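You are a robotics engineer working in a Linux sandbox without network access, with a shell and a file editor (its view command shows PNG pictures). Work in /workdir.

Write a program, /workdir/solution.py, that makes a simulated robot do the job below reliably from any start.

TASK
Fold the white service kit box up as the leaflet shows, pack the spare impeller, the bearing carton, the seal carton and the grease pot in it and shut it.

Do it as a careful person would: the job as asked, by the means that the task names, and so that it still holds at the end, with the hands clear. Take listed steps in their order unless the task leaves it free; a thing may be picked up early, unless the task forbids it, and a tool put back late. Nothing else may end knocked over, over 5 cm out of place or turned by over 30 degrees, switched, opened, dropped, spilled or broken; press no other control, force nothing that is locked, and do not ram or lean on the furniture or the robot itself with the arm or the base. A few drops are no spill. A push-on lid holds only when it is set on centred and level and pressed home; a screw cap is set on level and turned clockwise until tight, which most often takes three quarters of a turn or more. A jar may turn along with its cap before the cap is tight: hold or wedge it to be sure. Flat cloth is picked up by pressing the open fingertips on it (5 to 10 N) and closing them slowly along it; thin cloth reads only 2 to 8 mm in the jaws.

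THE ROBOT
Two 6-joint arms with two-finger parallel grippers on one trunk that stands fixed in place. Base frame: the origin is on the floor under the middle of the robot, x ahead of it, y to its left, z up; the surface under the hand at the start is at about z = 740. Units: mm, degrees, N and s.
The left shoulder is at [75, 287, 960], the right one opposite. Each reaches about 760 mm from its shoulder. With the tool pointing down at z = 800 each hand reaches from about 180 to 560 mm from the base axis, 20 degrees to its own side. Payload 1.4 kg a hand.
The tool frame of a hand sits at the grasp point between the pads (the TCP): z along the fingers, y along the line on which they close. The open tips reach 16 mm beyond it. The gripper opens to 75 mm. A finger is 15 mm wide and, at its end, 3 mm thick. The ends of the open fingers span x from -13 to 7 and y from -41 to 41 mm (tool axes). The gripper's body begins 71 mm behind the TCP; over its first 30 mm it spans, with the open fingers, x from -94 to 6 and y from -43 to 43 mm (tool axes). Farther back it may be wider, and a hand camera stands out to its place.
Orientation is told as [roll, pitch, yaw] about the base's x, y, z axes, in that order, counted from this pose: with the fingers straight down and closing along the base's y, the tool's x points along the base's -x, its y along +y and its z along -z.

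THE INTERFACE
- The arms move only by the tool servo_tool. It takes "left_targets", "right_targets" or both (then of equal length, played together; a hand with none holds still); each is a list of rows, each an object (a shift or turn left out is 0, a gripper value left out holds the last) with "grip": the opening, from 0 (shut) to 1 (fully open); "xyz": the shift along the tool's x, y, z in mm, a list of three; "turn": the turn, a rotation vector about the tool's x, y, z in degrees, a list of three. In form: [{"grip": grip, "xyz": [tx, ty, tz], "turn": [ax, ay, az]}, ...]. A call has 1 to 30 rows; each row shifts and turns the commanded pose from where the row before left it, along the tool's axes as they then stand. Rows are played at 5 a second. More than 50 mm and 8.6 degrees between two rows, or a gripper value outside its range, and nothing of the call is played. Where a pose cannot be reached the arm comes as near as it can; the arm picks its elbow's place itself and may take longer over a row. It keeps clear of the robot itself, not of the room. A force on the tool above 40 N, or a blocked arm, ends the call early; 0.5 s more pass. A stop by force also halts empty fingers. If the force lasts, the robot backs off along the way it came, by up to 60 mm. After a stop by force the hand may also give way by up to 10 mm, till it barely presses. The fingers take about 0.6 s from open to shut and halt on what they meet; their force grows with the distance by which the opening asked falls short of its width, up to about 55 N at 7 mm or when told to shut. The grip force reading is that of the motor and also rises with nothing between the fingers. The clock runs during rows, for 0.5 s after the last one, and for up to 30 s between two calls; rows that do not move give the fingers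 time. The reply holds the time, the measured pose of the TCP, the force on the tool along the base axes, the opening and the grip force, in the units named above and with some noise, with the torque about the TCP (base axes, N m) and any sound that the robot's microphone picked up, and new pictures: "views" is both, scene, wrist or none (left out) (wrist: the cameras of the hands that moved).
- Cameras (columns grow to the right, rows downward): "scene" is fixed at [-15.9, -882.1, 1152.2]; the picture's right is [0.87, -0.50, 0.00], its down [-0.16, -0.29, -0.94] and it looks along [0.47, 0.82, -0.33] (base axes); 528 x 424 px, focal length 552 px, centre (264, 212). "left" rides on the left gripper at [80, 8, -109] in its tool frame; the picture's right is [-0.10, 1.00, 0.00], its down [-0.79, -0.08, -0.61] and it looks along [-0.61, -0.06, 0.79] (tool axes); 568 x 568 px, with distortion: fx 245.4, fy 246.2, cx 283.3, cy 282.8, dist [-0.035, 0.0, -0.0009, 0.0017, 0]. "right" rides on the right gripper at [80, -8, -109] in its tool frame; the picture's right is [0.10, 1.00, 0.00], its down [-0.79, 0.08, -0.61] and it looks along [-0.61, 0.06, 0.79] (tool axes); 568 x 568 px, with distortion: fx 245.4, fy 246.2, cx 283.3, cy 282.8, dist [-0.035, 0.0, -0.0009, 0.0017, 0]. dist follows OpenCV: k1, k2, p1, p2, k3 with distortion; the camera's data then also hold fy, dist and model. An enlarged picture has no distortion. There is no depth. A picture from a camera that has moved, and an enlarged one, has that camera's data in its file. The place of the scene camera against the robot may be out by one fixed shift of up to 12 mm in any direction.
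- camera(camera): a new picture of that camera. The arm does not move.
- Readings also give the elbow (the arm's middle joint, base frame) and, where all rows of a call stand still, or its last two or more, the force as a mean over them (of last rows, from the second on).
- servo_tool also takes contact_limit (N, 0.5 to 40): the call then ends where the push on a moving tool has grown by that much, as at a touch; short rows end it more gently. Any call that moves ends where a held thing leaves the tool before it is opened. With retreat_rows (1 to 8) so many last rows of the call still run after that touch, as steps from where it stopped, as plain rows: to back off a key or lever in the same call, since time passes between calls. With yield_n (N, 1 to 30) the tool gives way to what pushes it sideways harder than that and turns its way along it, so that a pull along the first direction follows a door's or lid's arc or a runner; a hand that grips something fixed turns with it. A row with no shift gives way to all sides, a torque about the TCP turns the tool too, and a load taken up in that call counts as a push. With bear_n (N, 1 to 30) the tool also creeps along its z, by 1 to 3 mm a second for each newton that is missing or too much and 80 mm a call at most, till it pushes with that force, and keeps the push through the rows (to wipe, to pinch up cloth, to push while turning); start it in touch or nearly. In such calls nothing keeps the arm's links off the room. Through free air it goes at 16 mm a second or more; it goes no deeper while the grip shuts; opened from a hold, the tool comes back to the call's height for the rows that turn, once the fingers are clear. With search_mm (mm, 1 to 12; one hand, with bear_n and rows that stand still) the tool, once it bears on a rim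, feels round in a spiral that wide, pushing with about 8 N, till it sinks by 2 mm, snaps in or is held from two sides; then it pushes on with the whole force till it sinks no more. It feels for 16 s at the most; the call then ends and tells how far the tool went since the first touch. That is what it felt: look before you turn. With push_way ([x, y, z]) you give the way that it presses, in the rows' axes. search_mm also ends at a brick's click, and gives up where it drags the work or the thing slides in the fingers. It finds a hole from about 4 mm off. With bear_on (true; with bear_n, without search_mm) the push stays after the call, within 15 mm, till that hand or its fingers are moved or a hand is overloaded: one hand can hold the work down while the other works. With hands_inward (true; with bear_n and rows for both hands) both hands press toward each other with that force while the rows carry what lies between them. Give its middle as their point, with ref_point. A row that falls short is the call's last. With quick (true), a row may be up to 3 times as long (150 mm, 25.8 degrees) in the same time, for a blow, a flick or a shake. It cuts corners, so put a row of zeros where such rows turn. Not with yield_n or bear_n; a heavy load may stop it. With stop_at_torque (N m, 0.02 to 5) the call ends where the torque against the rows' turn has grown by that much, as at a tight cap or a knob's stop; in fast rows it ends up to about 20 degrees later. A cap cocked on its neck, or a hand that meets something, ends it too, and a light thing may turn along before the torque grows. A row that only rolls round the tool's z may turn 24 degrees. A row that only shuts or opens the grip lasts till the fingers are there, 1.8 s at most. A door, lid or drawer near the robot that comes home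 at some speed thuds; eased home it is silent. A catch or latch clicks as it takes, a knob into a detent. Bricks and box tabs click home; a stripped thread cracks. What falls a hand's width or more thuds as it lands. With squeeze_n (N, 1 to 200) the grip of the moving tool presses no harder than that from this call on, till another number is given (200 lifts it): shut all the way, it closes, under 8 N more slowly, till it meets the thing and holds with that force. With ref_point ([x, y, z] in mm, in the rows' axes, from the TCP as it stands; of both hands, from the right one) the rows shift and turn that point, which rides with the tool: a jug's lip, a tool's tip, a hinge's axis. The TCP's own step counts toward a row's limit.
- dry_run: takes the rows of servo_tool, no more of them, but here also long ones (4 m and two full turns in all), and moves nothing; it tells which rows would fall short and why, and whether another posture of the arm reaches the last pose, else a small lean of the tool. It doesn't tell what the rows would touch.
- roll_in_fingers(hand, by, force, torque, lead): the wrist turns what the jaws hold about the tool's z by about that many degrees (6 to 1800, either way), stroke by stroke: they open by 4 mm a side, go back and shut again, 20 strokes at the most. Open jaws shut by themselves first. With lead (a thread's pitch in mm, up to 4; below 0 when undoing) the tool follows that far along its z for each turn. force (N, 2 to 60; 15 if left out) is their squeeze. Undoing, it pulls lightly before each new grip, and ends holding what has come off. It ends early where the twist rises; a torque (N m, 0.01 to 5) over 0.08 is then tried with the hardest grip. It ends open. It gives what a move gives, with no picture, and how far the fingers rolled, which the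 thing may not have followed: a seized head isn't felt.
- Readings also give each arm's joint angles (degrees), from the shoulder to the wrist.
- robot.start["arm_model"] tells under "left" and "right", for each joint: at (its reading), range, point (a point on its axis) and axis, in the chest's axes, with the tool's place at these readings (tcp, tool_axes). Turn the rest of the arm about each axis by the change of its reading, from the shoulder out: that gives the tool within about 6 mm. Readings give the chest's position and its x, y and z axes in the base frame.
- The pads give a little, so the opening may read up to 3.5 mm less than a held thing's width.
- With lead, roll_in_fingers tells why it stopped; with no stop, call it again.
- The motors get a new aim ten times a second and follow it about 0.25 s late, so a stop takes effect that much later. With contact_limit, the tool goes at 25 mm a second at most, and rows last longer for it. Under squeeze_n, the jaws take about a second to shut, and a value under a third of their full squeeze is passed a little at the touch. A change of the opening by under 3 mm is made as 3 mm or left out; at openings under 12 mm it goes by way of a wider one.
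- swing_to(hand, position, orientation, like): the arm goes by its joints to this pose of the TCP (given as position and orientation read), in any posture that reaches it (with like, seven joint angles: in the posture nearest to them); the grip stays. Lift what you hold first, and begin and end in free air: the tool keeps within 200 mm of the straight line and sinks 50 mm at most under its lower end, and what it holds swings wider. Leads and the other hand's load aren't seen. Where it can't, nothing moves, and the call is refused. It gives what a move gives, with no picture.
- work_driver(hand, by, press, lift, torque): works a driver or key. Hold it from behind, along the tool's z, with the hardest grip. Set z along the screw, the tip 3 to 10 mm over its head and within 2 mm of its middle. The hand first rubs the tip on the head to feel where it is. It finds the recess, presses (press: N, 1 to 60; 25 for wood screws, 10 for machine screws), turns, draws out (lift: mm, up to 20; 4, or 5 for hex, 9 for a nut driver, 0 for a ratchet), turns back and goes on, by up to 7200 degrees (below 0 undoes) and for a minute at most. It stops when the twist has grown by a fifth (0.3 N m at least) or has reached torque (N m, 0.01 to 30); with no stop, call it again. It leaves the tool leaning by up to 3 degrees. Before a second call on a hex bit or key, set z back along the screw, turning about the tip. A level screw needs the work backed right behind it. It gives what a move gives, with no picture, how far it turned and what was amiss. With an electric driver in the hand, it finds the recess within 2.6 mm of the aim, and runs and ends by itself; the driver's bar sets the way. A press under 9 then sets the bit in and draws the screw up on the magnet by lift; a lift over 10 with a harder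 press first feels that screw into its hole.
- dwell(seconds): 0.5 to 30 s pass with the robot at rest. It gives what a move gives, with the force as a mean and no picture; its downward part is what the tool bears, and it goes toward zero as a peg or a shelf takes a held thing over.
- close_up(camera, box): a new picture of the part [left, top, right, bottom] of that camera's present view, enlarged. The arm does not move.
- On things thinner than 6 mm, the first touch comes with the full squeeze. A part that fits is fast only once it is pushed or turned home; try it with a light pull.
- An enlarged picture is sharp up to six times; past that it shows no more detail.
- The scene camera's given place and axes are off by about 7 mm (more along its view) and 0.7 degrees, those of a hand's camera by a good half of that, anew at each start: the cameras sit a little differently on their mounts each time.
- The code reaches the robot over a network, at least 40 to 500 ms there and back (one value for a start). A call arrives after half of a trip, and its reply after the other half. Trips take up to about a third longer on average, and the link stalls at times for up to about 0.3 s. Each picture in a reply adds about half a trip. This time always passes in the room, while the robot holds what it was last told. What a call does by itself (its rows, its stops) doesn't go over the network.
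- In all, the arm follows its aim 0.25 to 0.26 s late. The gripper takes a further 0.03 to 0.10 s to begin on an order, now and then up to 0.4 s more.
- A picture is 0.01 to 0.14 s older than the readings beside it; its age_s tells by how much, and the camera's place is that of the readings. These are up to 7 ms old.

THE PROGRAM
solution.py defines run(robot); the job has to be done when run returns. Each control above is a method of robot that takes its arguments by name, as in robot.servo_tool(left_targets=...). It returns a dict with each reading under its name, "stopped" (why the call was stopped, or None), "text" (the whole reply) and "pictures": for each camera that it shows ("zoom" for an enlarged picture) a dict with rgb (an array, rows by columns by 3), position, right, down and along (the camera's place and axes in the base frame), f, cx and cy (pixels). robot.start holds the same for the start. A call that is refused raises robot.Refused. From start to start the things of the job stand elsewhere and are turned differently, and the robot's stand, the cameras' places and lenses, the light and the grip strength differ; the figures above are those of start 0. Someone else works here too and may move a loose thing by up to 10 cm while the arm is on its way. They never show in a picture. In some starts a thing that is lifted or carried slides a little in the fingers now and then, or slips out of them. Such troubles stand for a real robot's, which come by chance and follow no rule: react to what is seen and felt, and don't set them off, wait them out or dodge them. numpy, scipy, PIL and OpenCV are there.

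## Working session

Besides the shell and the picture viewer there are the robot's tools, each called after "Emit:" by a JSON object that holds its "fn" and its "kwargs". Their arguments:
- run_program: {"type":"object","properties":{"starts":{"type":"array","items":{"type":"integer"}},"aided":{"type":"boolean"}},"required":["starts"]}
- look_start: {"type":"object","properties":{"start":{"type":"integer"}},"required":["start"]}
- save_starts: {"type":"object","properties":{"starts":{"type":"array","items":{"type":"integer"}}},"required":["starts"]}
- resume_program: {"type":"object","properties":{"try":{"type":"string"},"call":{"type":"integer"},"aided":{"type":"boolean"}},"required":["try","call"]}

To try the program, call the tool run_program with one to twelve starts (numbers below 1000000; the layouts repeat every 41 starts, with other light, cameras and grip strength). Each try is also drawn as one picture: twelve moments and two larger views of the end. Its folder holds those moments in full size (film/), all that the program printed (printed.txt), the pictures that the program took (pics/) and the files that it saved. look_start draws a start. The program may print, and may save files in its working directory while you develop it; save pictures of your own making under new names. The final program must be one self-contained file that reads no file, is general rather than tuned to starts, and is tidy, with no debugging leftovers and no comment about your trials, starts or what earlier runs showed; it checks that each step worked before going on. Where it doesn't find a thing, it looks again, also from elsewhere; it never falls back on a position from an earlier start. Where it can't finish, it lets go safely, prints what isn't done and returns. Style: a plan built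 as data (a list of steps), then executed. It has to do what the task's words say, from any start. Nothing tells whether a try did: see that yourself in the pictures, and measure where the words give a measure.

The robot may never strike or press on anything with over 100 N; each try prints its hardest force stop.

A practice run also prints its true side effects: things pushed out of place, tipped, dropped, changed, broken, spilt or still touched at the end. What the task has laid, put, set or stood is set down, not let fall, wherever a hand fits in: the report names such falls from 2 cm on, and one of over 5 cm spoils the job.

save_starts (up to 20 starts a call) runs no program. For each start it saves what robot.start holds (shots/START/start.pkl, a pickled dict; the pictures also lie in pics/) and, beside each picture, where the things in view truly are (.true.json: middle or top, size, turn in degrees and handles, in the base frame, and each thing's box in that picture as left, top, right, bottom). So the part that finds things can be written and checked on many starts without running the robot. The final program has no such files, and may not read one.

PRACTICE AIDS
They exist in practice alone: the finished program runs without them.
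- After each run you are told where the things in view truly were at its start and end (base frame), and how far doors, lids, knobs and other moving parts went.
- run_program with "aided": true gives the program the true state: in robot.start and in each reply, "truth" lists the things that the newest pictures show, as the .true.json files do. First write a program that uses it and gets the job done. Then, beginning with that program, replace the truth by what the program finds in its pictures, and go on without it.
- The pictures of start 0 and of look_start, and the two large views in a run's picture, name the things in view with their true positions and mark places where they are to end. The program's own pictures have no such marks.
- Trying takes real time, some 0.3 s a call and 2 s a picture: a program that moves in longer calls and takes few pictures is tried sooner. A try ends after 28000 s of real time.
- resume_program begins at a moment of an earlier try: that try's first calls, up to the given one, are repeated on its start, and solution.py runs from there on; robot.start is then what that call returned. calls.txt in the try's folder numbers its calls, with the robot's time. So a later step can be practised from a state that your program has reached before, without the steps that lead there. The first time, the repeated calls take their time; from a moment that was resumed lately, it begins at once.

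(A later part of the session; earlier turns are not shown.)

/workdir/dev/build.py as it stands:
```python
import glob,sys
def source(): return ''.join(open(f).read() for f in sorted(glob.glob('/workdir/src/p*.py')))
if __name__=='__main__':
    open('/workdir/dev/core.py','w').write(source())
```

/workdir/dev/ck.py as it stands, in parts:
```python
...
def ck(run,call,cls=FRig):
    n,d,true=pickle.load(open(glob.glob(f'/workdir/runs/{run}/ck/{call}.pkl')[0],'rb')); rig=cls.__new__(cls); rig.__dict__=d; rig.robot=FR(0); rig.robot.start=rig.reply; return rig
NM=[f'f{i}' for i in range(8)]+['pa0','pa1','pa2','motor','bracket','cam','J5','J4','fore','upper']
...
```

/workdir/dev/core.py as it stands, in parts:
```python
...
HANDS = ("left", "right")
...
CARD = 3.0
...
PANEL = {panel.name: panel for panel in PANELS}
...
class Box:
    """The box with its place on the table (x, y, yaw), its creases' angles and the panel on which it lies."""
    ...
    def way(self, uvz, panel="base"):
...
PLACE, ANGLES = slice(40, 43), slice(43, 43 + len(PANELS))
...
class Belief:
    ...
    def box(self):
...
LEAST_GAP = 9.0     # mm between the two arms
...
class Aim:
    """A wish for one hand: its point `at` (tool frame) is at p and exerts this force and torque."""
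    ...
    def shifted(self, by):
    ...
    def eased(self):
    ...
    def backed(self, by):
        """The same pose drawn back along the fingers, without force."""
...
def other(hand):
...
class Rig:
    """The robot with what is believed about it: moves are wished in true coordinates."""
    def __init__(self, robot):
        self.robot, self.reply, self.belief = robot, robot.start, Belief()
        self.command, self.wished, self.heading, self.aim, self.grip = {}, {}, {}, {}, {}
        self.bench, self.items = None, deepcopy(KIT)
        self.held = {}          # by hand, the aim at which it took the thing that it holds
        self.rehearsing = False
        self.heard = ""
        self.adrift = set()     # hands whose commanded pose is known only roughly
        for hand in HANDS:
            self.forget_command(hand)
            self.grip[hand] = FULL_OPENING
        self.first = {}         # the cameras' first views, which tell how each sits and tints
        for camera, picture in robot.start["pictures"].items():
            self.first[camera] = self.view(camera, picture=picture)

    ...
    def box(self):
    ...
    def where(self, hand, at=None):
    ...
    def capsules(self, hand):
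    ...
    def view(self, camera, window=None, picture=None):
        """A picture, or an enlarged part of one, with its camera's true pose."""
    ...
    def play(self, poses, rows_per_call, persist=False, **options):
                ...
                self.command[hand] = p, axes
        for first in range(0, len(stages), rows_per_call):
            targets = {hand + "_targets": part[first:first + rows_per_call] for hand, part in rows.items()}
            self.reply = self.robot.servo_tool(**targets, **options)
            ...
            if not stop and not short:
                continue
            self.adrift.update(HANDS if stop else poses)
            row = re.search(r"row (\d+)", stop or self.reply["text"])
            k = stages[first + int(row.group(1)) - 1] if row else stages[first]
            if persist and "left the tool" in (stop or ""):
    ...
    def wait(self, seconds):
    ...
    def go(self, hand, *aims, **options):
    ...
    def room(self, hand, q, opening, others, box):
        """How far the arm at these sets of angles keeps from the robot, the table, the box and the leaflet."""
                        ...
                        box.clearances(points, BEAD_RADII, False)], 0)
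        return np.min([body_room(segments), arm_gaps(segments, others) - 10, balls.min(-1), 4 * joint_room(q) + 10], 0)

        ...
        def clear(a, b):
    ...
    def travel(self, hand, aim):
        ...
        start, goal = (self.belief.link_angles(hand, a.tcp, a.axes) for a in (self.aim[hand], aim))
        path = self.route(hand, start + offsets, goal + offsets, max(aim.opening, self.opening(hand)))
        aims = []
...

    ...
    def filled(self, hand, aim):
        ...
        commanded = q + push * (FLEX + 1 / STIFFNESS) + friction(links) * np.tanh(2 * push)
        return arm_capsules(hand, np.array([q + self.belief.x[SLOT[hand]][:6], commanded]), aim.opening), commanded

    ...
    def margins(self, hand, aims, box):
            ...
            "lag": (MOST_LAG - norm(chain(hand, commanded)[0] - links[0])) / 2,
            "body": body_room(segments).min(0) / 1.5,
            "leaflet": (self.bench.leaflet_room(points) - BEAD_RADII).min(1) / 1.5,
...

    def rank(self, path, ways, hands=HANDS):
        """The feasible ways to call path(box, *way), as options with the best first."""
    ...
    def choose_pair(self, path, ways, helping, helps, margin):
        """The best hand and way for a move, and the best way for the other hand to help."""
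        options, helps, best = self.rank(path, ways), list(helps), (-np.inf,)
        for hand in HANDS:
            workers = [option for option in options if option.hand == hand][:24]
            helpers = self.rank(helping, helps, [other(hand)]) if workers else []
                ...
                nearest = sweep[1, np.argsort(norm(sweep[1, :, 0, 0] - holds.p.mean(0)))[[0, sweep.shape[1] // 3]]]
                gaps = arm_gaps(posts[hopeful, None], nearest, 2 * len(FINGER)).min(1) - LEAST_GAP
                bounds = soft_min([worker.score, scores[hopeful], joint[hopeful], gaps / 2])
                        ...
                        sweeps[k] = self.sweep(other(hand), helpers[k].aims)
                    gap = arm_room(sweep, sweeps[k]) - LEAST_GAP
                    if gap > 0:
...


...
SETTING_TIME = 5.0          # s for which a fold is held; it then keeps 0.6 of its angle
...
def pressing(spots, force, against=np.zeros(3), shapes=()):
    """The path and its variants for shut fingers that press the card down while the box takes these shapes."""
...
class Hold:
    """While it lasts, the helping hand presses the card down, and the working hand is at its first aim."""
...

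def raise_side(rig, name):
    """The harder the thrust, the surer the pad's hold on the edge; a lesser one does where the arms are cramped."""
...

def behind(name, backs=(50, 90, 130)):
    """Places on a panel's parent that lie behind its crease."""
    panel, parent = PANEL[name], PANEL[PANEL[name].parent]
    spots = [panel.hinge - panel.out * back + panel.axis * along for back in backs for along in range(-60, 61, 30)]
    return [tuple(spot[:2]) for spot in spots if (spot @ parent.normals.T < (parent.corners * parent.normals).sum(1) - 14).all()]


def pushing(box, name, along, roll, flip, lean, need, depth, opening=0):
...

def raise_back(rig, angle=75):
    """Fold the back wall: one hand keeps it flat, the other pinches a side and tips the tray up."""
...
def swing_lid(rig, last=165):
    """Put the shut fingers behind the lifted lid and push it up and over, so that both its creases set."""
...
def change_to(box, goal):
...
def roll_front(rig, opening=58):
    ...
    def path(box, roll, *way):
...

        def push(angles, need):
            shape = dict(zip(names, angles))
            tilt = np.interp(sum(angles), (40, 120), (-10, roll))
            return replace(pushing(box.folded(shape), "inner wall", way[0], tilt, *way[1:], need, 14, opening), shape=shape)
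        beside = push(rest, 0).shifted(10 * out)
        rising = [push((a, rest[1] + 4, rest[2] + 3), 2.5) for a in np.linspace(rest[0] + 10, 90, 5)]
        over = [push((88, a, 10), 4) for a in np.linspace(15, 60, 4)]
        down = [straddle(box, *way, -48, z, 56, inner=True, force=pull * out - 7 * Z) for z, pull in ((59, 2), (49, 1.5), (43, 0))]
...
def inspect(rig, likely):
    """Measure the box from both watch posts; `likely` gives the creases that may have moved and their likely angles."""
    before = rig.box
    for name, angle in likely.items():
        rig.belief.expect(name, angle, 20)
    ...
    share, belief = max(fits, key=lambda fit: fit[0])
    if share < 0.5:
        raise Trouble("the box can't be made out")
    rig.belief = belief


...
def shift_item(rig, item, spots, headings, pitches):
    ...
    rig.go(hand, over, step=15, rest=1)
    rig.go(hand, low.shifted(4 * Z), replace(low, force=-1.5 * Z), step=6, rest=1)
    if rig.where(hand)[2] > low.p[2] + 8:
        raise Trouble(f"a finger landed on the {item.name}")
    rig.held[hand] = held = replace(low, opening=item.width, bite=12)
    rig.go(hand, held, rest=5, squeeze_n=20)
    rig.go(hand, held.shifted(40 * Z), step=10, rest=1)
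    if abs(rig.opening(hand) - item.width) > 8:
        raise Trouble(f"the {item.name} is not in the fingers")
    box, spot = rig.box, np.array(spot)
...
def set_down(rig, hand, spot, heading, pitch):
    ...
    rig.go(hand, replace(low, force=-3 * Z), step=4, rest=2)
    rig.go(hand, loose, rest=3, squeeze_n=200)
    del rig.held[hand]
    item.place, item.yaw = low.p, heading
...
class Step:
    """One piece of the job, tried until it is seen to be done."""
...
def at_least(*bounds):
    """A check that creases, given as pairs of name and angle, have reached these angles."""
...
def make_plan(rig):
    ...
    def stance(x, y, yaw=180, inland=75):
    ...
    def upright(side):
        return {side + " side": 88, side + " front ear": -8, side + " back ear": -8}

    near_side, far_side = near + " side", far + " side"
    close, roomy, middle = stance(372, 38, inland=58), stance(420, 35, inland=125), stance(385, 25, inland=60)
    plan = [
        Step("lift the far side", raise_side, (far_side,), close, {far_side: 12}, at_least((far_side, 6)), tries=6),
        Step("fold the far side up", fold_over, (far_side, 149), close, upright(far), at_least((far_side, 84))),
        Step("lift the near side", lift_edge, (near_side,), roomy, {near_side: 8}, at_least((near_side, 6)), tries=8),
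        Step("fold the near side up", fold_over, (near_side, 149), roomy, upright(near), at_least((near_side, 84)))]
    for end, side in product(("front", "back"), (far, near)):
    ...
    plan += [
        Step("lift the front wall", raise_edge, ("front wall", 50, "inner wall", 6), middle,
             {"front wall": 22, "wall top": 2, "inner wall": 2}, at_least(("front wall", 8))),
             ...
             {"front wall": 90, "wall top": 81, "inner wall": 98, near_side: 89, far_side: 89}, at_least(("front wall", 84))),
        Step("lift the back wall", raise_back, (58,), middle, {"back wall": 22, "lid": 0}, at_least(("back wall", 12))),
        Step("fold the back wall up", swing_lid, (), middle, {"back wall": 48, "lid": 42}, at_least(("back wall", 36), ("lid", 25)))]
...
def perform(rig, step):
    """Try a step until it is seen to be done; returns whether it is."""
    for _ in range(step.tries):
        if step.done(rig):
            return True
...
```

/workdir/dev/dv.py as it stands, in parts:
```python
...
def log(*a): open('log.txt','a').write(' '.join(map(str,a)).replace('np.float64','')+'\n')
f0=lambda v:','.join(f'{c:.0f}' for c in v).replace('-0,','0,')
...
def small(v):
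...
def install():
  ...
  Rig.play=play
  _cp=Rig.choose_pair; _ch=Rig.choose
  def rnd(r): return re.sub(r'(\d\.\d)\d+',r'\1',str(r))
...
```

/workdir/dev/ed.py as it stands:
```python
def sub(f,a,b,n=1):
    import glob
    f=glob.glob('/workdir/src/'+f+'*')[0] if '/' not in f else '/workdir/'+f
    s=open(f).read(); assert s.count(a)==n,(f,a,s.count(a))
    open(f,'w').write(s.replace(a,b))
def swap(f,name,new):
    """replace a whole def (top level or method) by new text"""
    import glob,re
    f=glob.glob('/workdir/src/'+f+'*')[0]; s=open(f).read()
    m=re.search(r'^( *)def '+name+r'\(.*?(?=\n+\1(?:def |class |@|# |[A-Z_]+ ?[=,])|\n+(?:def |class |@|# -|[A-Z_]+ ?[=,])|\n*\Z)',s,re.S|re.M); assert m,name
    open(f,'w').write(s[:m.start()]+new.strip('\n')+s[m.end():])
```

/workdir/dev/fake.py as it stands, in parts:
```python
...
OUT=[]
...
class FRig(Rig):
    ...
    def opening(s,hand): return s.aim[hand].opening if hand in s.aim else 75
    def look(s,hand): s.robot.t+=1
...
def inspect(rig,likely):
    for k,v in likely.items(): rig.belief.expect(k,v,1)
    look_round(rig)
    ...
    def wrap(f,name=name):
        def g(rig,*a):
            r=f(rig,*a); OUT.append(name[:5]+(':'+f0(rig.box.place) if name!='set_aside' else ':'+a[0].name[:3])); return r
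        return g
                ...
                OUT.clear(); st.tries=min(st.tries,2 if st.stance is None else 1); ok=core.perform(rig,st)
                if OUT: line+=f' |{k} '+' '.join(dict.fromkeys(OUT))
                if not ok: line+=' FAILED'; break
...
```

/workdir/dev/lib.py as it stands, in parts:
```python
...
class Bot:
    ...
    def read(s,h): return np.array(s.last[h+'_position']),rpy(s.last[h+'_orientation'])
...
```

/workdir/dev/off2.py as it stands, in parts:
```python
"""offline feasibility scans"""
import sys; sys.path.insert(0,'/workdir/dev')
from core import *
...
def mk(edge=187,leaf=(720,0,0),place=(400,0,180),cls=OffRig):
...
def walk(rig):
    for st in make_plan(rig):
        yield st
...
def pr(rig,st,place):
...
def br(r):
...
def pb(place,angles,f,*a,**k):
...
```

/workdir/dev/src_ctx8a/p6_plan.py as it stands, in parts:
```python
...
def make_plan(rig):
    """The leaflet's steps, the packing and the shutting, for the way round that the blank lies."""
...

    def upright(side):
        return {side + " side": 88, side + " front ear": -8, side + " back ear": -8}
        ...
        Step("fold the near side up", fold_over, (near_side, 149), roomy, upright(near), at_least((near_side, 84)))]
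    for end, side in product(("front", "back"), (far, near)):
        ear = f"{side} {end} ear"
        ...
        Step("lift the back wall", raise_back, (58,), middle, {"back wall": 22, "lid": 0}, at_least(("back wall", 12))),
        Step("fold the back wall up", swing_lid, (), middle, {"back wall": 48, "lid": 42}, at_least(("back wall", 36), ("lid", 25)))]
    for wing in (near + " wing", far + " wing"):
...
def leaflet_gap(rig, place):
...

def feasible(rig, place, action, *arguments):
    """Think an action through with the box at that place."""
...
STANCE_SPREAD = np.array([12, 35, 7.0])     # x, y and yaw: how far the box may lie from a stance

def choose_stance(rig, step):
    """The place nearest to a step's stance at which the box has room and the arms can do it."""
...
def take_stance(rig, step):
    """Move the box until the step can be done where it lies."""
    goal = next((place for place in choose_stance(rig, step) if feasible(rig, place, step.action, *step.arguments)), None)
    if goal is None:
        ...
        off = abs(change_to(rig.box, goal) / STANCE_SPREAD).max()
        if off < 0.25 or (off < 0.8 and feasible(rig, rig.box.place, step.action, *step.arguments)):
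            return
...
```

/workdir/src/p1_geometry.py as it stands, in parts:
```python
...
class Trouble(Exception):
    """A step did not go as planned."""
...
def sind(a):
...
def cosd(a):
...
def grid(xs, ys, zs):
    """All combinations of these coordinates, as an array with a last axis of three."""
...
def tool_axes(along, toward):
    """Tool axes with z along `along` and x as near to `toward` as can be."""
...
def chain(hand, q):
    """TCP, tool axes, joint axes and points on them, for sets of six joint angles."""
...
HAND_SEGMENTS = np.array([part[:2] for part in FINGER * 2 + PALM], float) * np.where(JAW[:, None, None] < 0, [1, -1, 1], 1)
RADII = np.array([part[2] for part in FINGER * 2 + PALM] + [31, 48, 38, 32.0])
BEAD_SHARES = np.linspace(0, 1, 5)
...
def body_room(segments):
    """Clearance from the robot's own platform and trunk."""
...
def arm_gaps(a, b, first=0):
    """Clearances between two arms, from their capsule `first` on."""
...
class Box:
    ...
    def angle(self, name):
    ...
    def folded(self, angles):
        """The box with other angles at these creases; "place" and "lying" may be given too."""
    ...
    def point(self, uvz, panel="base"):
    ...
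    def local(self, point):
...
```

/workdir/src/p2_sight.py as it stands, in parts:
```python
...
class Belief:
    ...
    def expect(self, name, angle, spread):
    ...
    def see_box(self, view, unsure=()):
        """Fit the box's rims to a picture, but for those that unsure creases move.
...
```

```bash
cd /workdir; cat > /tmp/e.py <<'EOF'
import sys; sys.path.insert(0,'/workdir/dev')
from ed import *
sub('p1','[31, 48, 38, 32.0]','[31, 48, 50, 42.0]')
swap('p4','raise_side','')
sub('p4','\n\n\n\n\n\ndef behind','\n\n\ndef behind')
swap('p4','raise_back','''
def tip_up(rig, name, angle):
    """Start a fold from its other end: one hand keeps the panel flat, the other pinches a side and tips the box up."""
    panel = PANEL[name]

    def tipped(a):
        return {name: a, "lying": name}

    def path(box, side, v, flip, lean):
        def at(a, opening=CARD, lift=0.0):
            shape = {**tipped(a), side: box.angle(side) - 0.25 * a * ("side" in name)}
            bent, wall = box.folded(shape), PANEL[side]
            axes = tool_axes(bent.way(Y * sind(lean) - wall.out * cosd(lean), side), bent.way(flip * Y))
            return Aim(bent.point(wall.hinge + 33 * wall.out + v * Y, side), axes, opening, force=lift * bent.way(Z),
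                       bite=9 * (opening == CARD), shape=shape, touching=(side,))
        lifting = [at(a, lift=2.5) for a in np.linspace(0, angle, 7)[1:]]
        return [at(0, 30).backed(45), at(0, 30), at(0), *lifting, *[at(a) for a in np.linspace(angle, 0, 5)[1:]], at(0, 30), at(0, 30).backed(45)]

    sides = [side for side in ("left side", "right side") if side != name]
    ways = product(sides, *(((-30, 30), (1, -1), (-30, 0, 30)) if "side" in name else ((-15,), (1, -1), (15, 30, 45, 55))))
    spots = [tuple(panel.hinge + 27 * panel.out + along * panel.axis)[:2] for along in (-40, -15, 15, 40)]
    with Hold(rig, path, ways, *pressing(spots, 14, shapes=[tipped(angle)])) as hold:
        hand, aims = hold.hand, path(rig.box, *hold.way)
        rig.go(hand, *aims[:2])
        rig.go(hand, aims[2], rest=3, squeeze_n=30)
        rig.go(hand, *aims[3:9], swing=5)
        rig.wait(SETTING_TIME)
        rig.go(hand, *aims[9:11], swing=5)
    rig.go(hand, *aims[11:], swing=5, squeeze_n=200)
''')
EOF
python3 /tmp/e.py; python3 dev/build.py; cd dev; cat > sc1.py <<'EOF'
from off2 import *
A={'right side':85,'right front ear':-5,'right back ear':-5}
K={'tip':(A,tip_up,'left side',42),'fold':({**A,'left side':18},fold_over,'left side',149),'nlift':({},lift_edge,'right side'),'nfold':({'right side':10},fold_over,'right side',149)}
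kind=sys.argv[1]
for x in eval(sys.argv[2]):
  print(kind,'x',x)
  for yaw in (160,170,180,190,200):
    o=[br(pb((x,y,yaw),*K[kind],edge=237,leaf=(760,0,0))) for y in (-50,0,50,100)]
    print(yaw,*o,flush=True)
EOF
export OMP_NUM_THREADS=1 OPENBLAS_NUM_THREADS=1; (python3 sc1.py tip '(345,370,395,420)' > /tmp/a.txt & python3 sc1.py fold '(325,345,370,395)' > /tmp/b.txt; wait); paste /tmp/a.txt /tmp/b.txt | expand -t 44
```

```text
tip x 345                                   fold x 325
160 X        r1Hlag   r6gap    r0gap        160 r2Hlag   r5twis   r5twis   r5twis  
170 l8join   l9join   r8Hlag   r8gap        170 r3Hlag   r5twis   r5twis   r5lag   
180 l8body   r8body   r8body   r8body       180 l4gap    r3gap    r4gap    r3lag   
190 l8Hlag   r9join   r8join   r5join       190 l5twis   l5twis   l3Hlag   l2card  
200 l6gap    l1Hlag   X        X            200 l5twis   l5twis   l2Hlag   l0join  
tip x 370                                   fold x 345
160 X        r1Hlag   r6Hlag   r9body       160 r0Hlag   r5twis   r5twis   r5twis  
170 l2join   r3Hlag   r8Hlag   r12Hlag      170 r1Hlag   r4Hlag   r5lag    r4lag   
180 l10Hlag  l6Hlag   r10Hlag  r14join      180 l4lag    r4gap    r4lag    l0Hlag  
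190 l8Hlag   l3Hlag   r2join   X            190 l5lag    l4Hlag   l1Hlag   l2card  
200 l6Hlag   l1Hlag   X        X            200 l5twis   l5twis   l0Hlag   l1join  
tip x 395                                   fold x 370
160 X        X        r2Hlag   r7Hlag       160 X        r4Hlag   r5twis   r5lag   
170 X        r2Hlag   r4Hlag   r8Hlag       170 r2card   r3gap    r4lag    r2lag   
180 l8Hlag   r4Hlag   r8Hlag   r5join       180 r2gap    r4gap    l2gap    l2card  
190 l4Hlag   l2Hlag   X        X            190 l4lag    l3gap    l2card   l1Hlag  
200 l2Hlag   X        X        X            200 l5twis   l4Hlag   X        l1join  
tip x 420                                   fold x 395
160 X        X        X        r3Hlag       160 X        r1Hlag   r5lag    r3lag   
170 X        X        r3Hlag   r5Hlag       170 r1gap    r3gap    r3lag    X       
180 l1join   l0Hjoi   r1join   X            180 r1Hlag   l1card   l1Hlag   X       
190 l3Hlag   X        X        X            190 l3lag    l3gap    l1gap    X       
200 X        X        X        X            200 l5lag    l1Hlag   X        X       
```

```bash
cd /workdir; cat > /tmp/e.py <<'EOF'
import sys; sys.path.insert(0,'/workdir/dev')
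from ed import *
sub('p6','''        Step("lift the far side", raise_side, (far_side,), close, {far_side: 12}, at_least((far_side, 6)), tries=6),
        Step("fold the far side up", fold_over, (far_side, 149), close, upright(far), at_least((far_side, 84))),
''','')
sub('p6','''upright(near), at_least((near_side, 84)))]''','''upright(near), at_least((near_side, 81))),
        Step("lift the far side", tip_up, (far_side, 42), close, {far_side: 18, near_side: 84}, at_least((far_side, 8))),
        Step("fold the far side up", fold_over, (far_side, 149), close, upright(far), at_least((far_side, 81)))]''')
sub('p6','stance(372, 38, inland=58)','stance(364, 30, inland=48)')
sub('p6','{side + " side": 88, side + " front ear": -8, side + " back ear": -8}','{side + " side": 85, side + " front ear": -4, side + " back ear": -4}')
sub('p6','raise_back, (58,)','tip_up, ("back wall", 58)')
sub('p6','"inner wall", 6), middle','"inner wall", 7), middle')
sub('p6','''    for _ in range(step.tries):
''','''    rig.caution = dict.fromkeys(rig.caution, 0)
    for _ in range(step.tries):
''')
sub('p3','''        self.heard = ""
''','''        self.heard = ""
        self.caution = {"other arm": 0, "body": 0}      # mm kept in addition from what the robot has refused to come near
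''')
sub('p3','''            self.adrift.update(HANDS if stop else poses)
''','''            self.adrift.update(HANDS if stop else poses)
            self.caution = {name: room + 8 * (name in self.reply["text"]) for name, room in self.caution.items()}
''')
sub('p3','"body": body_room(segments).min(0) / 1.5,','"body": (body_room(segments).min(0) - 6 - self.caution["body"]) / 1.5,')
sub('p3','np.min([body_room(segments), arm_gaps(segments, others) - 10,','np.min([body_room(segments) - self.caution["body"], arm_gaps(segments, others) - 10 - self.caution["other arm"],\n                      ')
sub('p3','''        options, helps, best = self.rank(path, ways), list(helps), (-np.inf,)
''','''        options, helps, best = self.rank(path, ways), list(helps), (-np.inf,)
        least = LEAST_GAP + self.caution["other arm"]
''')
sub('p3','.min(1) - LEAST_GAP','.min(1) - least'); sub('p3','sweeps[k]) - LEAST_GAP','sweeps[k]) - least')
sub('p4','''        beside = push(rest, 0).shifted(10 * out)
        rising = [push((a, rest[1] + 4, rest[2] + 3), 2.5) for a in np.linspace(rest[0] + 10, 90, 5)]
''','''        under = push(rest, 0.6, 18)
        beside = under.eased().shifted(12 * out)
        rising = [under] + [push((a, rest[1] + 4, rest[2] + 3), 2.2, 18) for a in np.linspace(rest[0] + 10, 90, 6)]
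''')
sub('p4','def push(angles, need):','def push(angles, need, depth=14):'); sub('p4','need, 14, opening)','need, depth, opening)')
sub('p5','''    before = rig.box
    for name, angle in likely.items():''','''    before, former = rig.box, deepcopy(rig.belief)
    for name, angle in likely.items():''')
sub('p5','''    if share < 0.5:
        raise Trouble("the box can't be made out")
    rig.belief = belief
''','''    rig.belief = belief if share > 0.5 else former
    if rig.belief is former:
        raise Trouble("the box can't be made out")
''')
sub('p5','''    rig.go(hand, low.shifted(4 * Z), replace(low, force=-1.5 * Z), step=6, rest=1)
    if rig.where(hand)[2] > low.p[2] + 8:
        raise Trouble(f"a finger landed on the {item.name}")
    rig.held[hand] = held = replace(low, opening=item.width, bite=12)
''','''    rig.go(hand, low.shifted(4 * Z), replace(low, force=-1.5 * Z), step=6, rest=1)
    rise = rig.where(hand)[2] - low.p[2]
    if rise > 13:
        raise Trouble(f"a finger landed on the {item.name}")
    low = low.shifted(max(rise + 0.5, 0) * Z)
    rig.go(hand, low, rest=1)
    rig.held[hand] = held = replace(low, opening=item.width, bite=12)
''')
sub('p5','''    rig.go(hand, loose, rest=3, squeeze_n=200)
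''','''    rise = max(rig.where(hand)[2] - low.p[2], 0) * Z
    rig.go(hand, low.shifted(rise), rest=1)
    rig.go(hand, loose.shifted(rise), rest=3, squeeze_n=200)
''')
sub('dev/ck.py','rig.__dict__=d;','rig.__dict__={"caution":{"other arm":0,"body":0},**d};')
sub('dev/dv.py','rig.__dict__=d;','rig.__dict__={"caution":{"other arm":0,"body":0},**d};')
EOF
python3 /tmp/e.py; python3 dev/build.py; cd dev; python3 - <<'EOF'
from ck import *
r=ck('078_start2',540,Near); r.belief.expect('wall top',81,1); r.belief.expect('inner wall',98,1); r.belief.expect('left side',89,1)
old=Rig.route
def route(s,hand,start,goal,opening):
    print(hand,start,goal,s.room(hand,np.linspace(start,goal,25),opening,s.capsules(other(hand)),s.box))
    p,ax=chain(hand,goal)[:2]; print(s.box.local(p),ax[:,2]*100,ax[:,0]*100)
    return old(s,hand,start,goal,opening)
Rig.route=route
try: swing_lid(r)
except Trouble as t: print(t)
EOF
```

```text
left [-28.  -5. 111.  77.  51. -36.] [-25.  68.  65.  79.  43. -40.] [ 25.  25.  25.  25.  25.  25.  25.  25.  25.  25.  25.  25.  25.  25.  25.  25.  25.  25.  25.  25.  25.  23.  10.  -4. -18.]
[ 39. 378.  36.] [ -2. -82. -57.] [-100.    1.    2.]
left [-28.  -5. 111.  77.  51. -36.] [-25.  68.  65.  79.  43. -40.] [ 25.  25.  25.  25.  25.  25.  25.  25.  25.  25.  25.  25.  25.  25.  25.  25.  25.  25.  25.  25.  25.  23.  10.  -4. -18.]
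[ 39. 378.  36.] [ -2. -82. -57.] [-100.    1.    2.]
no free way for the left arm
```

```bash
cd /workdir; cat > /tmp/e.py <<'EOF'
import sys; sys.path.insert(0,'/workdir/dev')
from ed import *
sub('p3','max(aim.opening, self.opening(hand)))','aim.opening)')
sub('dev/fake.py',"for k,v in likely.items(): rig.belief.expect(k,v,1)","for k,v in likely.items() if not any('SAYS' in o for o in OUT) else (): rig.belief.expect(k,v,1)")
sub('dev/fake.py',"OUT.append(name[:5]+(':'+f0(rig.box.place) if name!='set_aside' else ':'+a[0].name[:3]))","OUT.append(name[0]+(f0(rig.box.place) if name!='set_aside' else ':'+a[0].name[:3]))")
sub('dev/fake.py',"if OUT: line+=","st.stance and len(OUT)==1 and OUT[0][0]=='c' and abs(change_to(rig.box,st.stance)).max()<1 and OUT.clear()\n                if OUT: line+=")
sub('dev/dv.py',"  _cp=Rig.choose_pair;","""  def look(self,hand):
    v=self.view(hand); b=deepcopy(self.belief); share=self.belief.see_box(v)
    if share is not None and share<.65: os.makedirs('obs',exist_ok=True); pickle.dump((b,[small(v)],b.box,[],dict(self.robot.true)),open(f'obs/look{self.robot.n:04d}.pkl','wb')); log('LOOK',self.robot.n,f'{share:.2f}')
    if share is not None and share<.4: raise Trouble("the box is not where it was")
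  Rig.look=look
  _cp=Rig.choose_pair;""")
sub('dev/sm','SEEN|SAYS','SEEN|LOOK|SAYS')
EOF
python3 /tmp/e.py; python3 dev/build.py; export OMP_NUM_THREADS=1 OPENBLAS_NUM_THREADS=1; (timeout 500 python3 dev/fake.py '[0,2,4,19,1,9,20]' > /tmp/f0.txt 2>&1 & timeout 500 python3 dev/fake.py '[10,32,27,13,30,34,38]' > /tmp/f1.txt 2>&1; wait); cat /tmp/f0.txt /tmp/f1.txt
```

```text
== 0 e188 L624,-110,-12 @428,18,-175 |2 s:bea s:gre c364,30,-180 |10 c385,25,-187 |15 s:imp sim1312 cpu20
== 2 e184 L660,110,-12 @347,-36,-4 |0 s:imp s:gre d427,-35,0 |10 c385,-25,7 sim1307 cpu20
== 4 e336 L808,80,-20 @507,15,-21 |0 s:sea d456,-40,2 |10 c396,-25,7 |15 s:imp sim1298 cpu20
== 19 e336 L736,-120,0 @507,74,-171 |0 s:gre d456,31,-181 |10 c396,25,-187 |16 s:bea |17 s:sea sim1334 cpu21
== 1 e164 L560,-10,8 @303,37,160 |0 s:sea s:gre d348,36,175 d388,35,188 |1 s:sea d397,-80,187 |10 c385,25,173 |12 c403,30,140 sim1393 cpu23
== 9 e164 L572,100,-4 @279,80,161 |0 s:gre d343,55,168 d401,33,174 |4 s:sea c385,25,180 |10 c385,25,173 sim1363 cpu22
== 20 e156 L596,-50,10 @311,-22,-177 |0 s:bea s:sea d418,2,-173 d407,-0,-173 |10 c385,25,-187 sim1335 cpu21
== 10 e240 L720,150,16 @537,98,-170 |0 s:bea s:sea s:gre d408,29,-181 d421,36,-180 |10 c385,25,-187 sim1364 cpu23
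== 32 e156 L544,-160,16 @359,-86,10 |0 SAYS there is no place for the box at which that can be FAILED sim17 cpu0
== 27 e152 L572,60,16 @363,-40,149 |0 s:bea s:gre d399,4,191 |1 d409,-39,187 |10 c385,25,173 sim1343 cpu22
== 13 e288 L756,60,-4 @442,-117,173 |0 d418,50,181 |10 c385,25,173 |16 s:bea |18 s:gre sim1324 cpu22
== 30 e284 L728,-100,0 @425,-117,5 |0 s:imp s:bea d419,-27,-1 |10 c385,-25,7 |17 s:sea sim1335 cpu20
== 34 e164 L636,40,6 @416,52,143 |0 s:imp s:sea d420,33,184 |10 c385,25,173 |16 s:bea sim1347 cpu21
== 38 e188 L604,-110,6 @391,-161,-11 |0 s:imp s:bea d410,-22,1 |10 c385,-25,7 sim1296 cpu20
```

```bash
cd /workdir/dev; export OMP_NUM_THREADS=1 OPENBLAS_NUM_THREADS=1; cat > sc2.py <<'EOF'
"""sc2.py STEP xs ys yaws : margins of a plan step over stances"""
from off2 import *
rig=mk(edge=237,leaf=(800,0,0))
for i,st in enumerate(walk(rig)):
    if i==int(sys.argv[1]): break
print(st.name,st.stance)
for x in eval(sys.argv[2]):
  for yaw in eval(sys.argv[4]): print(x,yaw,*[br(pr(rig,st,(x,y,yaw))) for y in eval(sys.argv[3])],flush=True)
EOF
(python3 sc2.py 10 '(360,385,410)' '(-30,25,80)' '(150,160,170,180,195)' > /tmp/a.txt & python3 sc2.py 0 '(380,395,410)' '(-80,0,80,140)' '(155,168,180,192,205)' > /tmp/b.txt; wait); paste /tmp/a.txt /tmp/b.txt | expand -t 44;  (python3 sc2.py 11 '(360,385,410)' '(-30,25,80)' '(150,160,170,180,195)' > /tmp/a.txt & python3 sc2.py 1 '(380,395,410)' '(-80,0,80,140)' '(155,168,180,192,205)' > /tmp/b.txt; wait); paste /tmp/a.txt /tmp/b.txt | expand -t 44
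```

```text
lift the back wall (385, 25, 180)           lift the near side (420, 35, 180)
360 150 l8gap    l5gap    l2join            380 155 r19load  r14lag   l11load  l10load 
360 160 l12Hcar  l6Hjoi   l3Hlag            380 168 r18load  r16load  l13load  l11load 
360 170 l6gap    l5gap    l2gap             380 180 r15load  l15load  l15load  l13load 
360 180 X        X        l1gap             380 192 r13load  l16load  l18load  l16load 
360 195 X        X        X                 380 205 r11load  l14lag   l19load  l19load 
385 150 l10gap   l2gap    X                 395 155 r18load  r17load  l12load  l11load 
385 160 l10gap   l7Hjoi   l1join            395 168 r16load  r18load  l13load  l11load 
385 170 l1gap    l2gap    l2gap             395 180 r14load  l14load  l14load  l13load 
385 180 X        X        X                 395 192 r13load  l18load  l16load  l16load 
385 195 X        X        X                 395 205 r12load  l17load  l18load  l18load 
410 150 l11join  l4gap    l2gap             410 155 r19load  r16load  l12load  l12load 
410 160 l7gap    l9Hjoi   l1join            410 168 r16load  r17load  l13load  l13load 
410 170 l3gap    l4gap    l2gap             410 180 r13load  r13load  l13load  l12load 
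410 180 X        X        X                 410 192 r13load  l17load  l16load  l15load 
410 195 X        X        X                 410 205 r12load  l16load  l19load  l18load 
fold the back wall up (385, 25, 180)        fold the near side up (420, 35, 180)
360 150 X        X        X                 380 155 l8card   l8card   l3twis   l2Hlag  
360 160 r3Hlag   r8Hlag   r9gap             380 168 X        X        X        X       
360 170 r2Hlag   r8Hlag   X                 380 180 X        X        X        X       
360 180 r2Hlag   r6gap    X                 380 192 X        X        X        X       
360 195 r3body   r1body   r0Hcar            380 205 r3twis   r8card   r8card   r7join  
385 150 r1body   X        X                 395 155 l8card   l8card   l5twis   l1Hlag  
385 160 r2Hlag   r7Hlag   r0Hlag            395 168 X        l8card   l3twis   l0Hlag  
385 170 r2Hlag   r7Hlag   r0Hlag            395 180 X        X        X        X       
385 180 r5Hcar   r5Hcar   r5body            395 192 r3twis   r8card   X        X       
385 195 r8body   r7body   r5body            395 205 r5twis   r8card   r8card   r8card  
410 150 r1Hlag   r6Hlag   X                 410 155 l8card   l8card   l5twis   X       
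410 160 r1Hlag   r5join   X                 410 168 l3twis   l8card   r4body   r4body  
410 170 r1Hlag   X        X                 410 180 l2body   l2body   r2body   r2body  
410 180 r5Hcar   r5Hcar   r5gap             410 192 l4body   r8card   r3twis   r6body  
410 195 r8Hlag   r9gap    r8gap             410 205 r5twis   r8card   r8card   r9lag   
```

```bash
cd /workdir; cat > /tmp/e.py <<'EOF'
import sys; sys.path.insert(0,'/workdir/dev')
from ed import *
s=open('/workdir/src/p6_plan.py').read()
a=s.index('    def upright(side):'); b=s.index('    for end, side in product(')
s=s[:a]+'''    def lift(side, action, arguments, place, rest):
        return Step(f"lift the {side}", action, (side, *arguments), place, {side: rest}, at_least((side, 6.5)), tries=8)

    def fold(side, place):
        ears = {side.replace("side", ear): -4 for ear in ("front ear", "back ear")}
        return Step(f"fold the {side} up", fold_over, (side, 149), place, {side: 85, **ears}, at_least((side, 81)))

    near_side, far_side = near + " side", far + " side"
    close, roomy, middle, turned = stance(364, 30, inland=48), stance(420, 35, inland=125), stance(385, 25, inland=60), stance(375, 15, 162)
    place = find_stance(imagined(rig, rig.box.folded({near_side: 10})), fold(near_side, roomy))
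    if place is not None:
        plan = [lift(near_side, lift_edge, (), tuple(place), 9), fold(near_side, tuple(place)),
                lift(far_side, tip_up, (42,), close, 18), fold(far_side, close)]
    else:       # the leaflet stands so near that the far side has to be out of the way first
        plan = [lift(far_side, raise_edge, (26, far_side, 9.5), close, 11), fold(far_side, close),
                lift(near_side, tip_up, (42,), roomy, 18), fold(near_side, roomy)]
'''+s[b:]
open('/workdir/src/p6_plan.py','w').write(s)
sub('p6','("back wall", 58), middle','("back wall", 58), turned'); sub('p6','swing_lid, (), middle','swing_lid, (), turned')
swap('p6','feasible','''
def imagined(rig, box):
    """A double of the rig for thinking steps through with the box like this."""
    double = copy(rig)
    double.belief, double.rehearsing = deepcopy(rig.belief), True
    double.belief.x[PLACE], double.belief.x[ANGLES] = box.place, box.angles
    return double


def feasible(rig, place, step):
    """Whether the arms could do a step with the box at that place."""
    try:
        step.action(imagined(rig, Box(place, rig.box.angles)), *step.arguments)
    except Rehearsed:
        return True
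    except OutOfReach:
        return False
''')
swap('p6','choose_stance','''
def find_stance(rig, step):
    """The place nearest to a step's stance at which the box has room and the arms can do it, or None."""
    there = abs(change_to(rig.box, step.stance) / STANCE_SPREAD).max() < 1 and leaflet_gap(rig, rig.box.place) > 8
    offsets = sorted(grid(range(-4, 5), range(-4, 5), range(-4, 5)).reshape(-1, 3), key=norm)
    places = (place for place in step.stance + offsets * STANCE_SPREAD if leaflet_gap(rig, place) > 18 and place[0] > rig.bench.edge + 42)
    return next((place for place in [rig.box.place] * int(there) + list(islice(places, 80)) if feasible(rig, place, step)), None)
''')
sub('p6','goal = next((place for place in choose_stance(rig, step) if feasible(rig, place, step.action, *step.arguments)), None)','goal = find_stance(rig, step)')
sub('p6','feasible(rig, rig.box.place, step.action, *step.arguments)','feasible(rig, rig.box.place, step)')
sub('dev/off2.py','for st in make_plan(rig):','core.find_stance=lambda rig,st: st.stance\n    for st in make_plan(rig):')
EOF
python3 /tmp/e.py; python3 dev/build.py; export OMP_NUM_THREADS=1 OPENBLAS_NUM_THREADS=1; (timeout 500 python3 dev/fake.py '[0,2,4,19,1,9]' > /tmp/f0.txt 2>&1 & timeout 500 python3 dev/fake.py '[32,27,13,39,38]' > /tmp/f1.txt 2>&1; wait); cat /tmp/f0.txt /tmp/f1.txt
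```

```text
== 0 e188 L624,-110,-12 @428,18,-175 |2 s:bea s:gre c364,30,-180 |15 s:imp sim1294 cpu20
== 2 e184 L660,110,-12 @347,-36,-4 |0 s:imp s:gre d427,-35,0 sim1289 cpu19
== 4 e336 L808,80,-20 @507,15,-21 |0 s:sea d456,-40,2 |15 s:imp sim1276 cpu19
== 19 e336 L736,-120,0 @507,74,-171 |0 s:gre d456,31,-181 |16 s:bea |17 s:sea sim1311 cpu20
== 1 e164 L560,-10,8 @303,37,160 |0 s:sea s:gre d405,-81,190 |12 c403,30,140 sim1285 cpu20
== 9 e164 L572,100,-4 @279,80,161 |0 s:gre d343,55,168 d401,33,174 |4 s:sea c385,25,180 sim1344 cpu19
== 32 e156 L544,-160,16 @359,-86,10 |0 s:imp d338,-63,14 |1 d327,-104,-1 |2 s:bea c384,0,-7 |3 SAYS the box can't be moved to where it is needed FAILED sim340 cpu11
== 27 e152 L572,60,16 @363,-40,149 |0 s:bea s:gre d413,-35,191 sim1296 cpu20
== 13 e288 L756,60,-4 @442,-117,173 |0 d418,50,181 |16 s:bea |18 s:gre sim1306 cpu20
== 39 e188 L588,20,-4 @362,41,175 |0 s:sea d413,34,180 |16 s:bea sim1300 cpu21
== 38 e188 L604,-110,6 @391,-161,-11 |0 s:imp s:bea d410,-22,1 sim1278 cpu19
```

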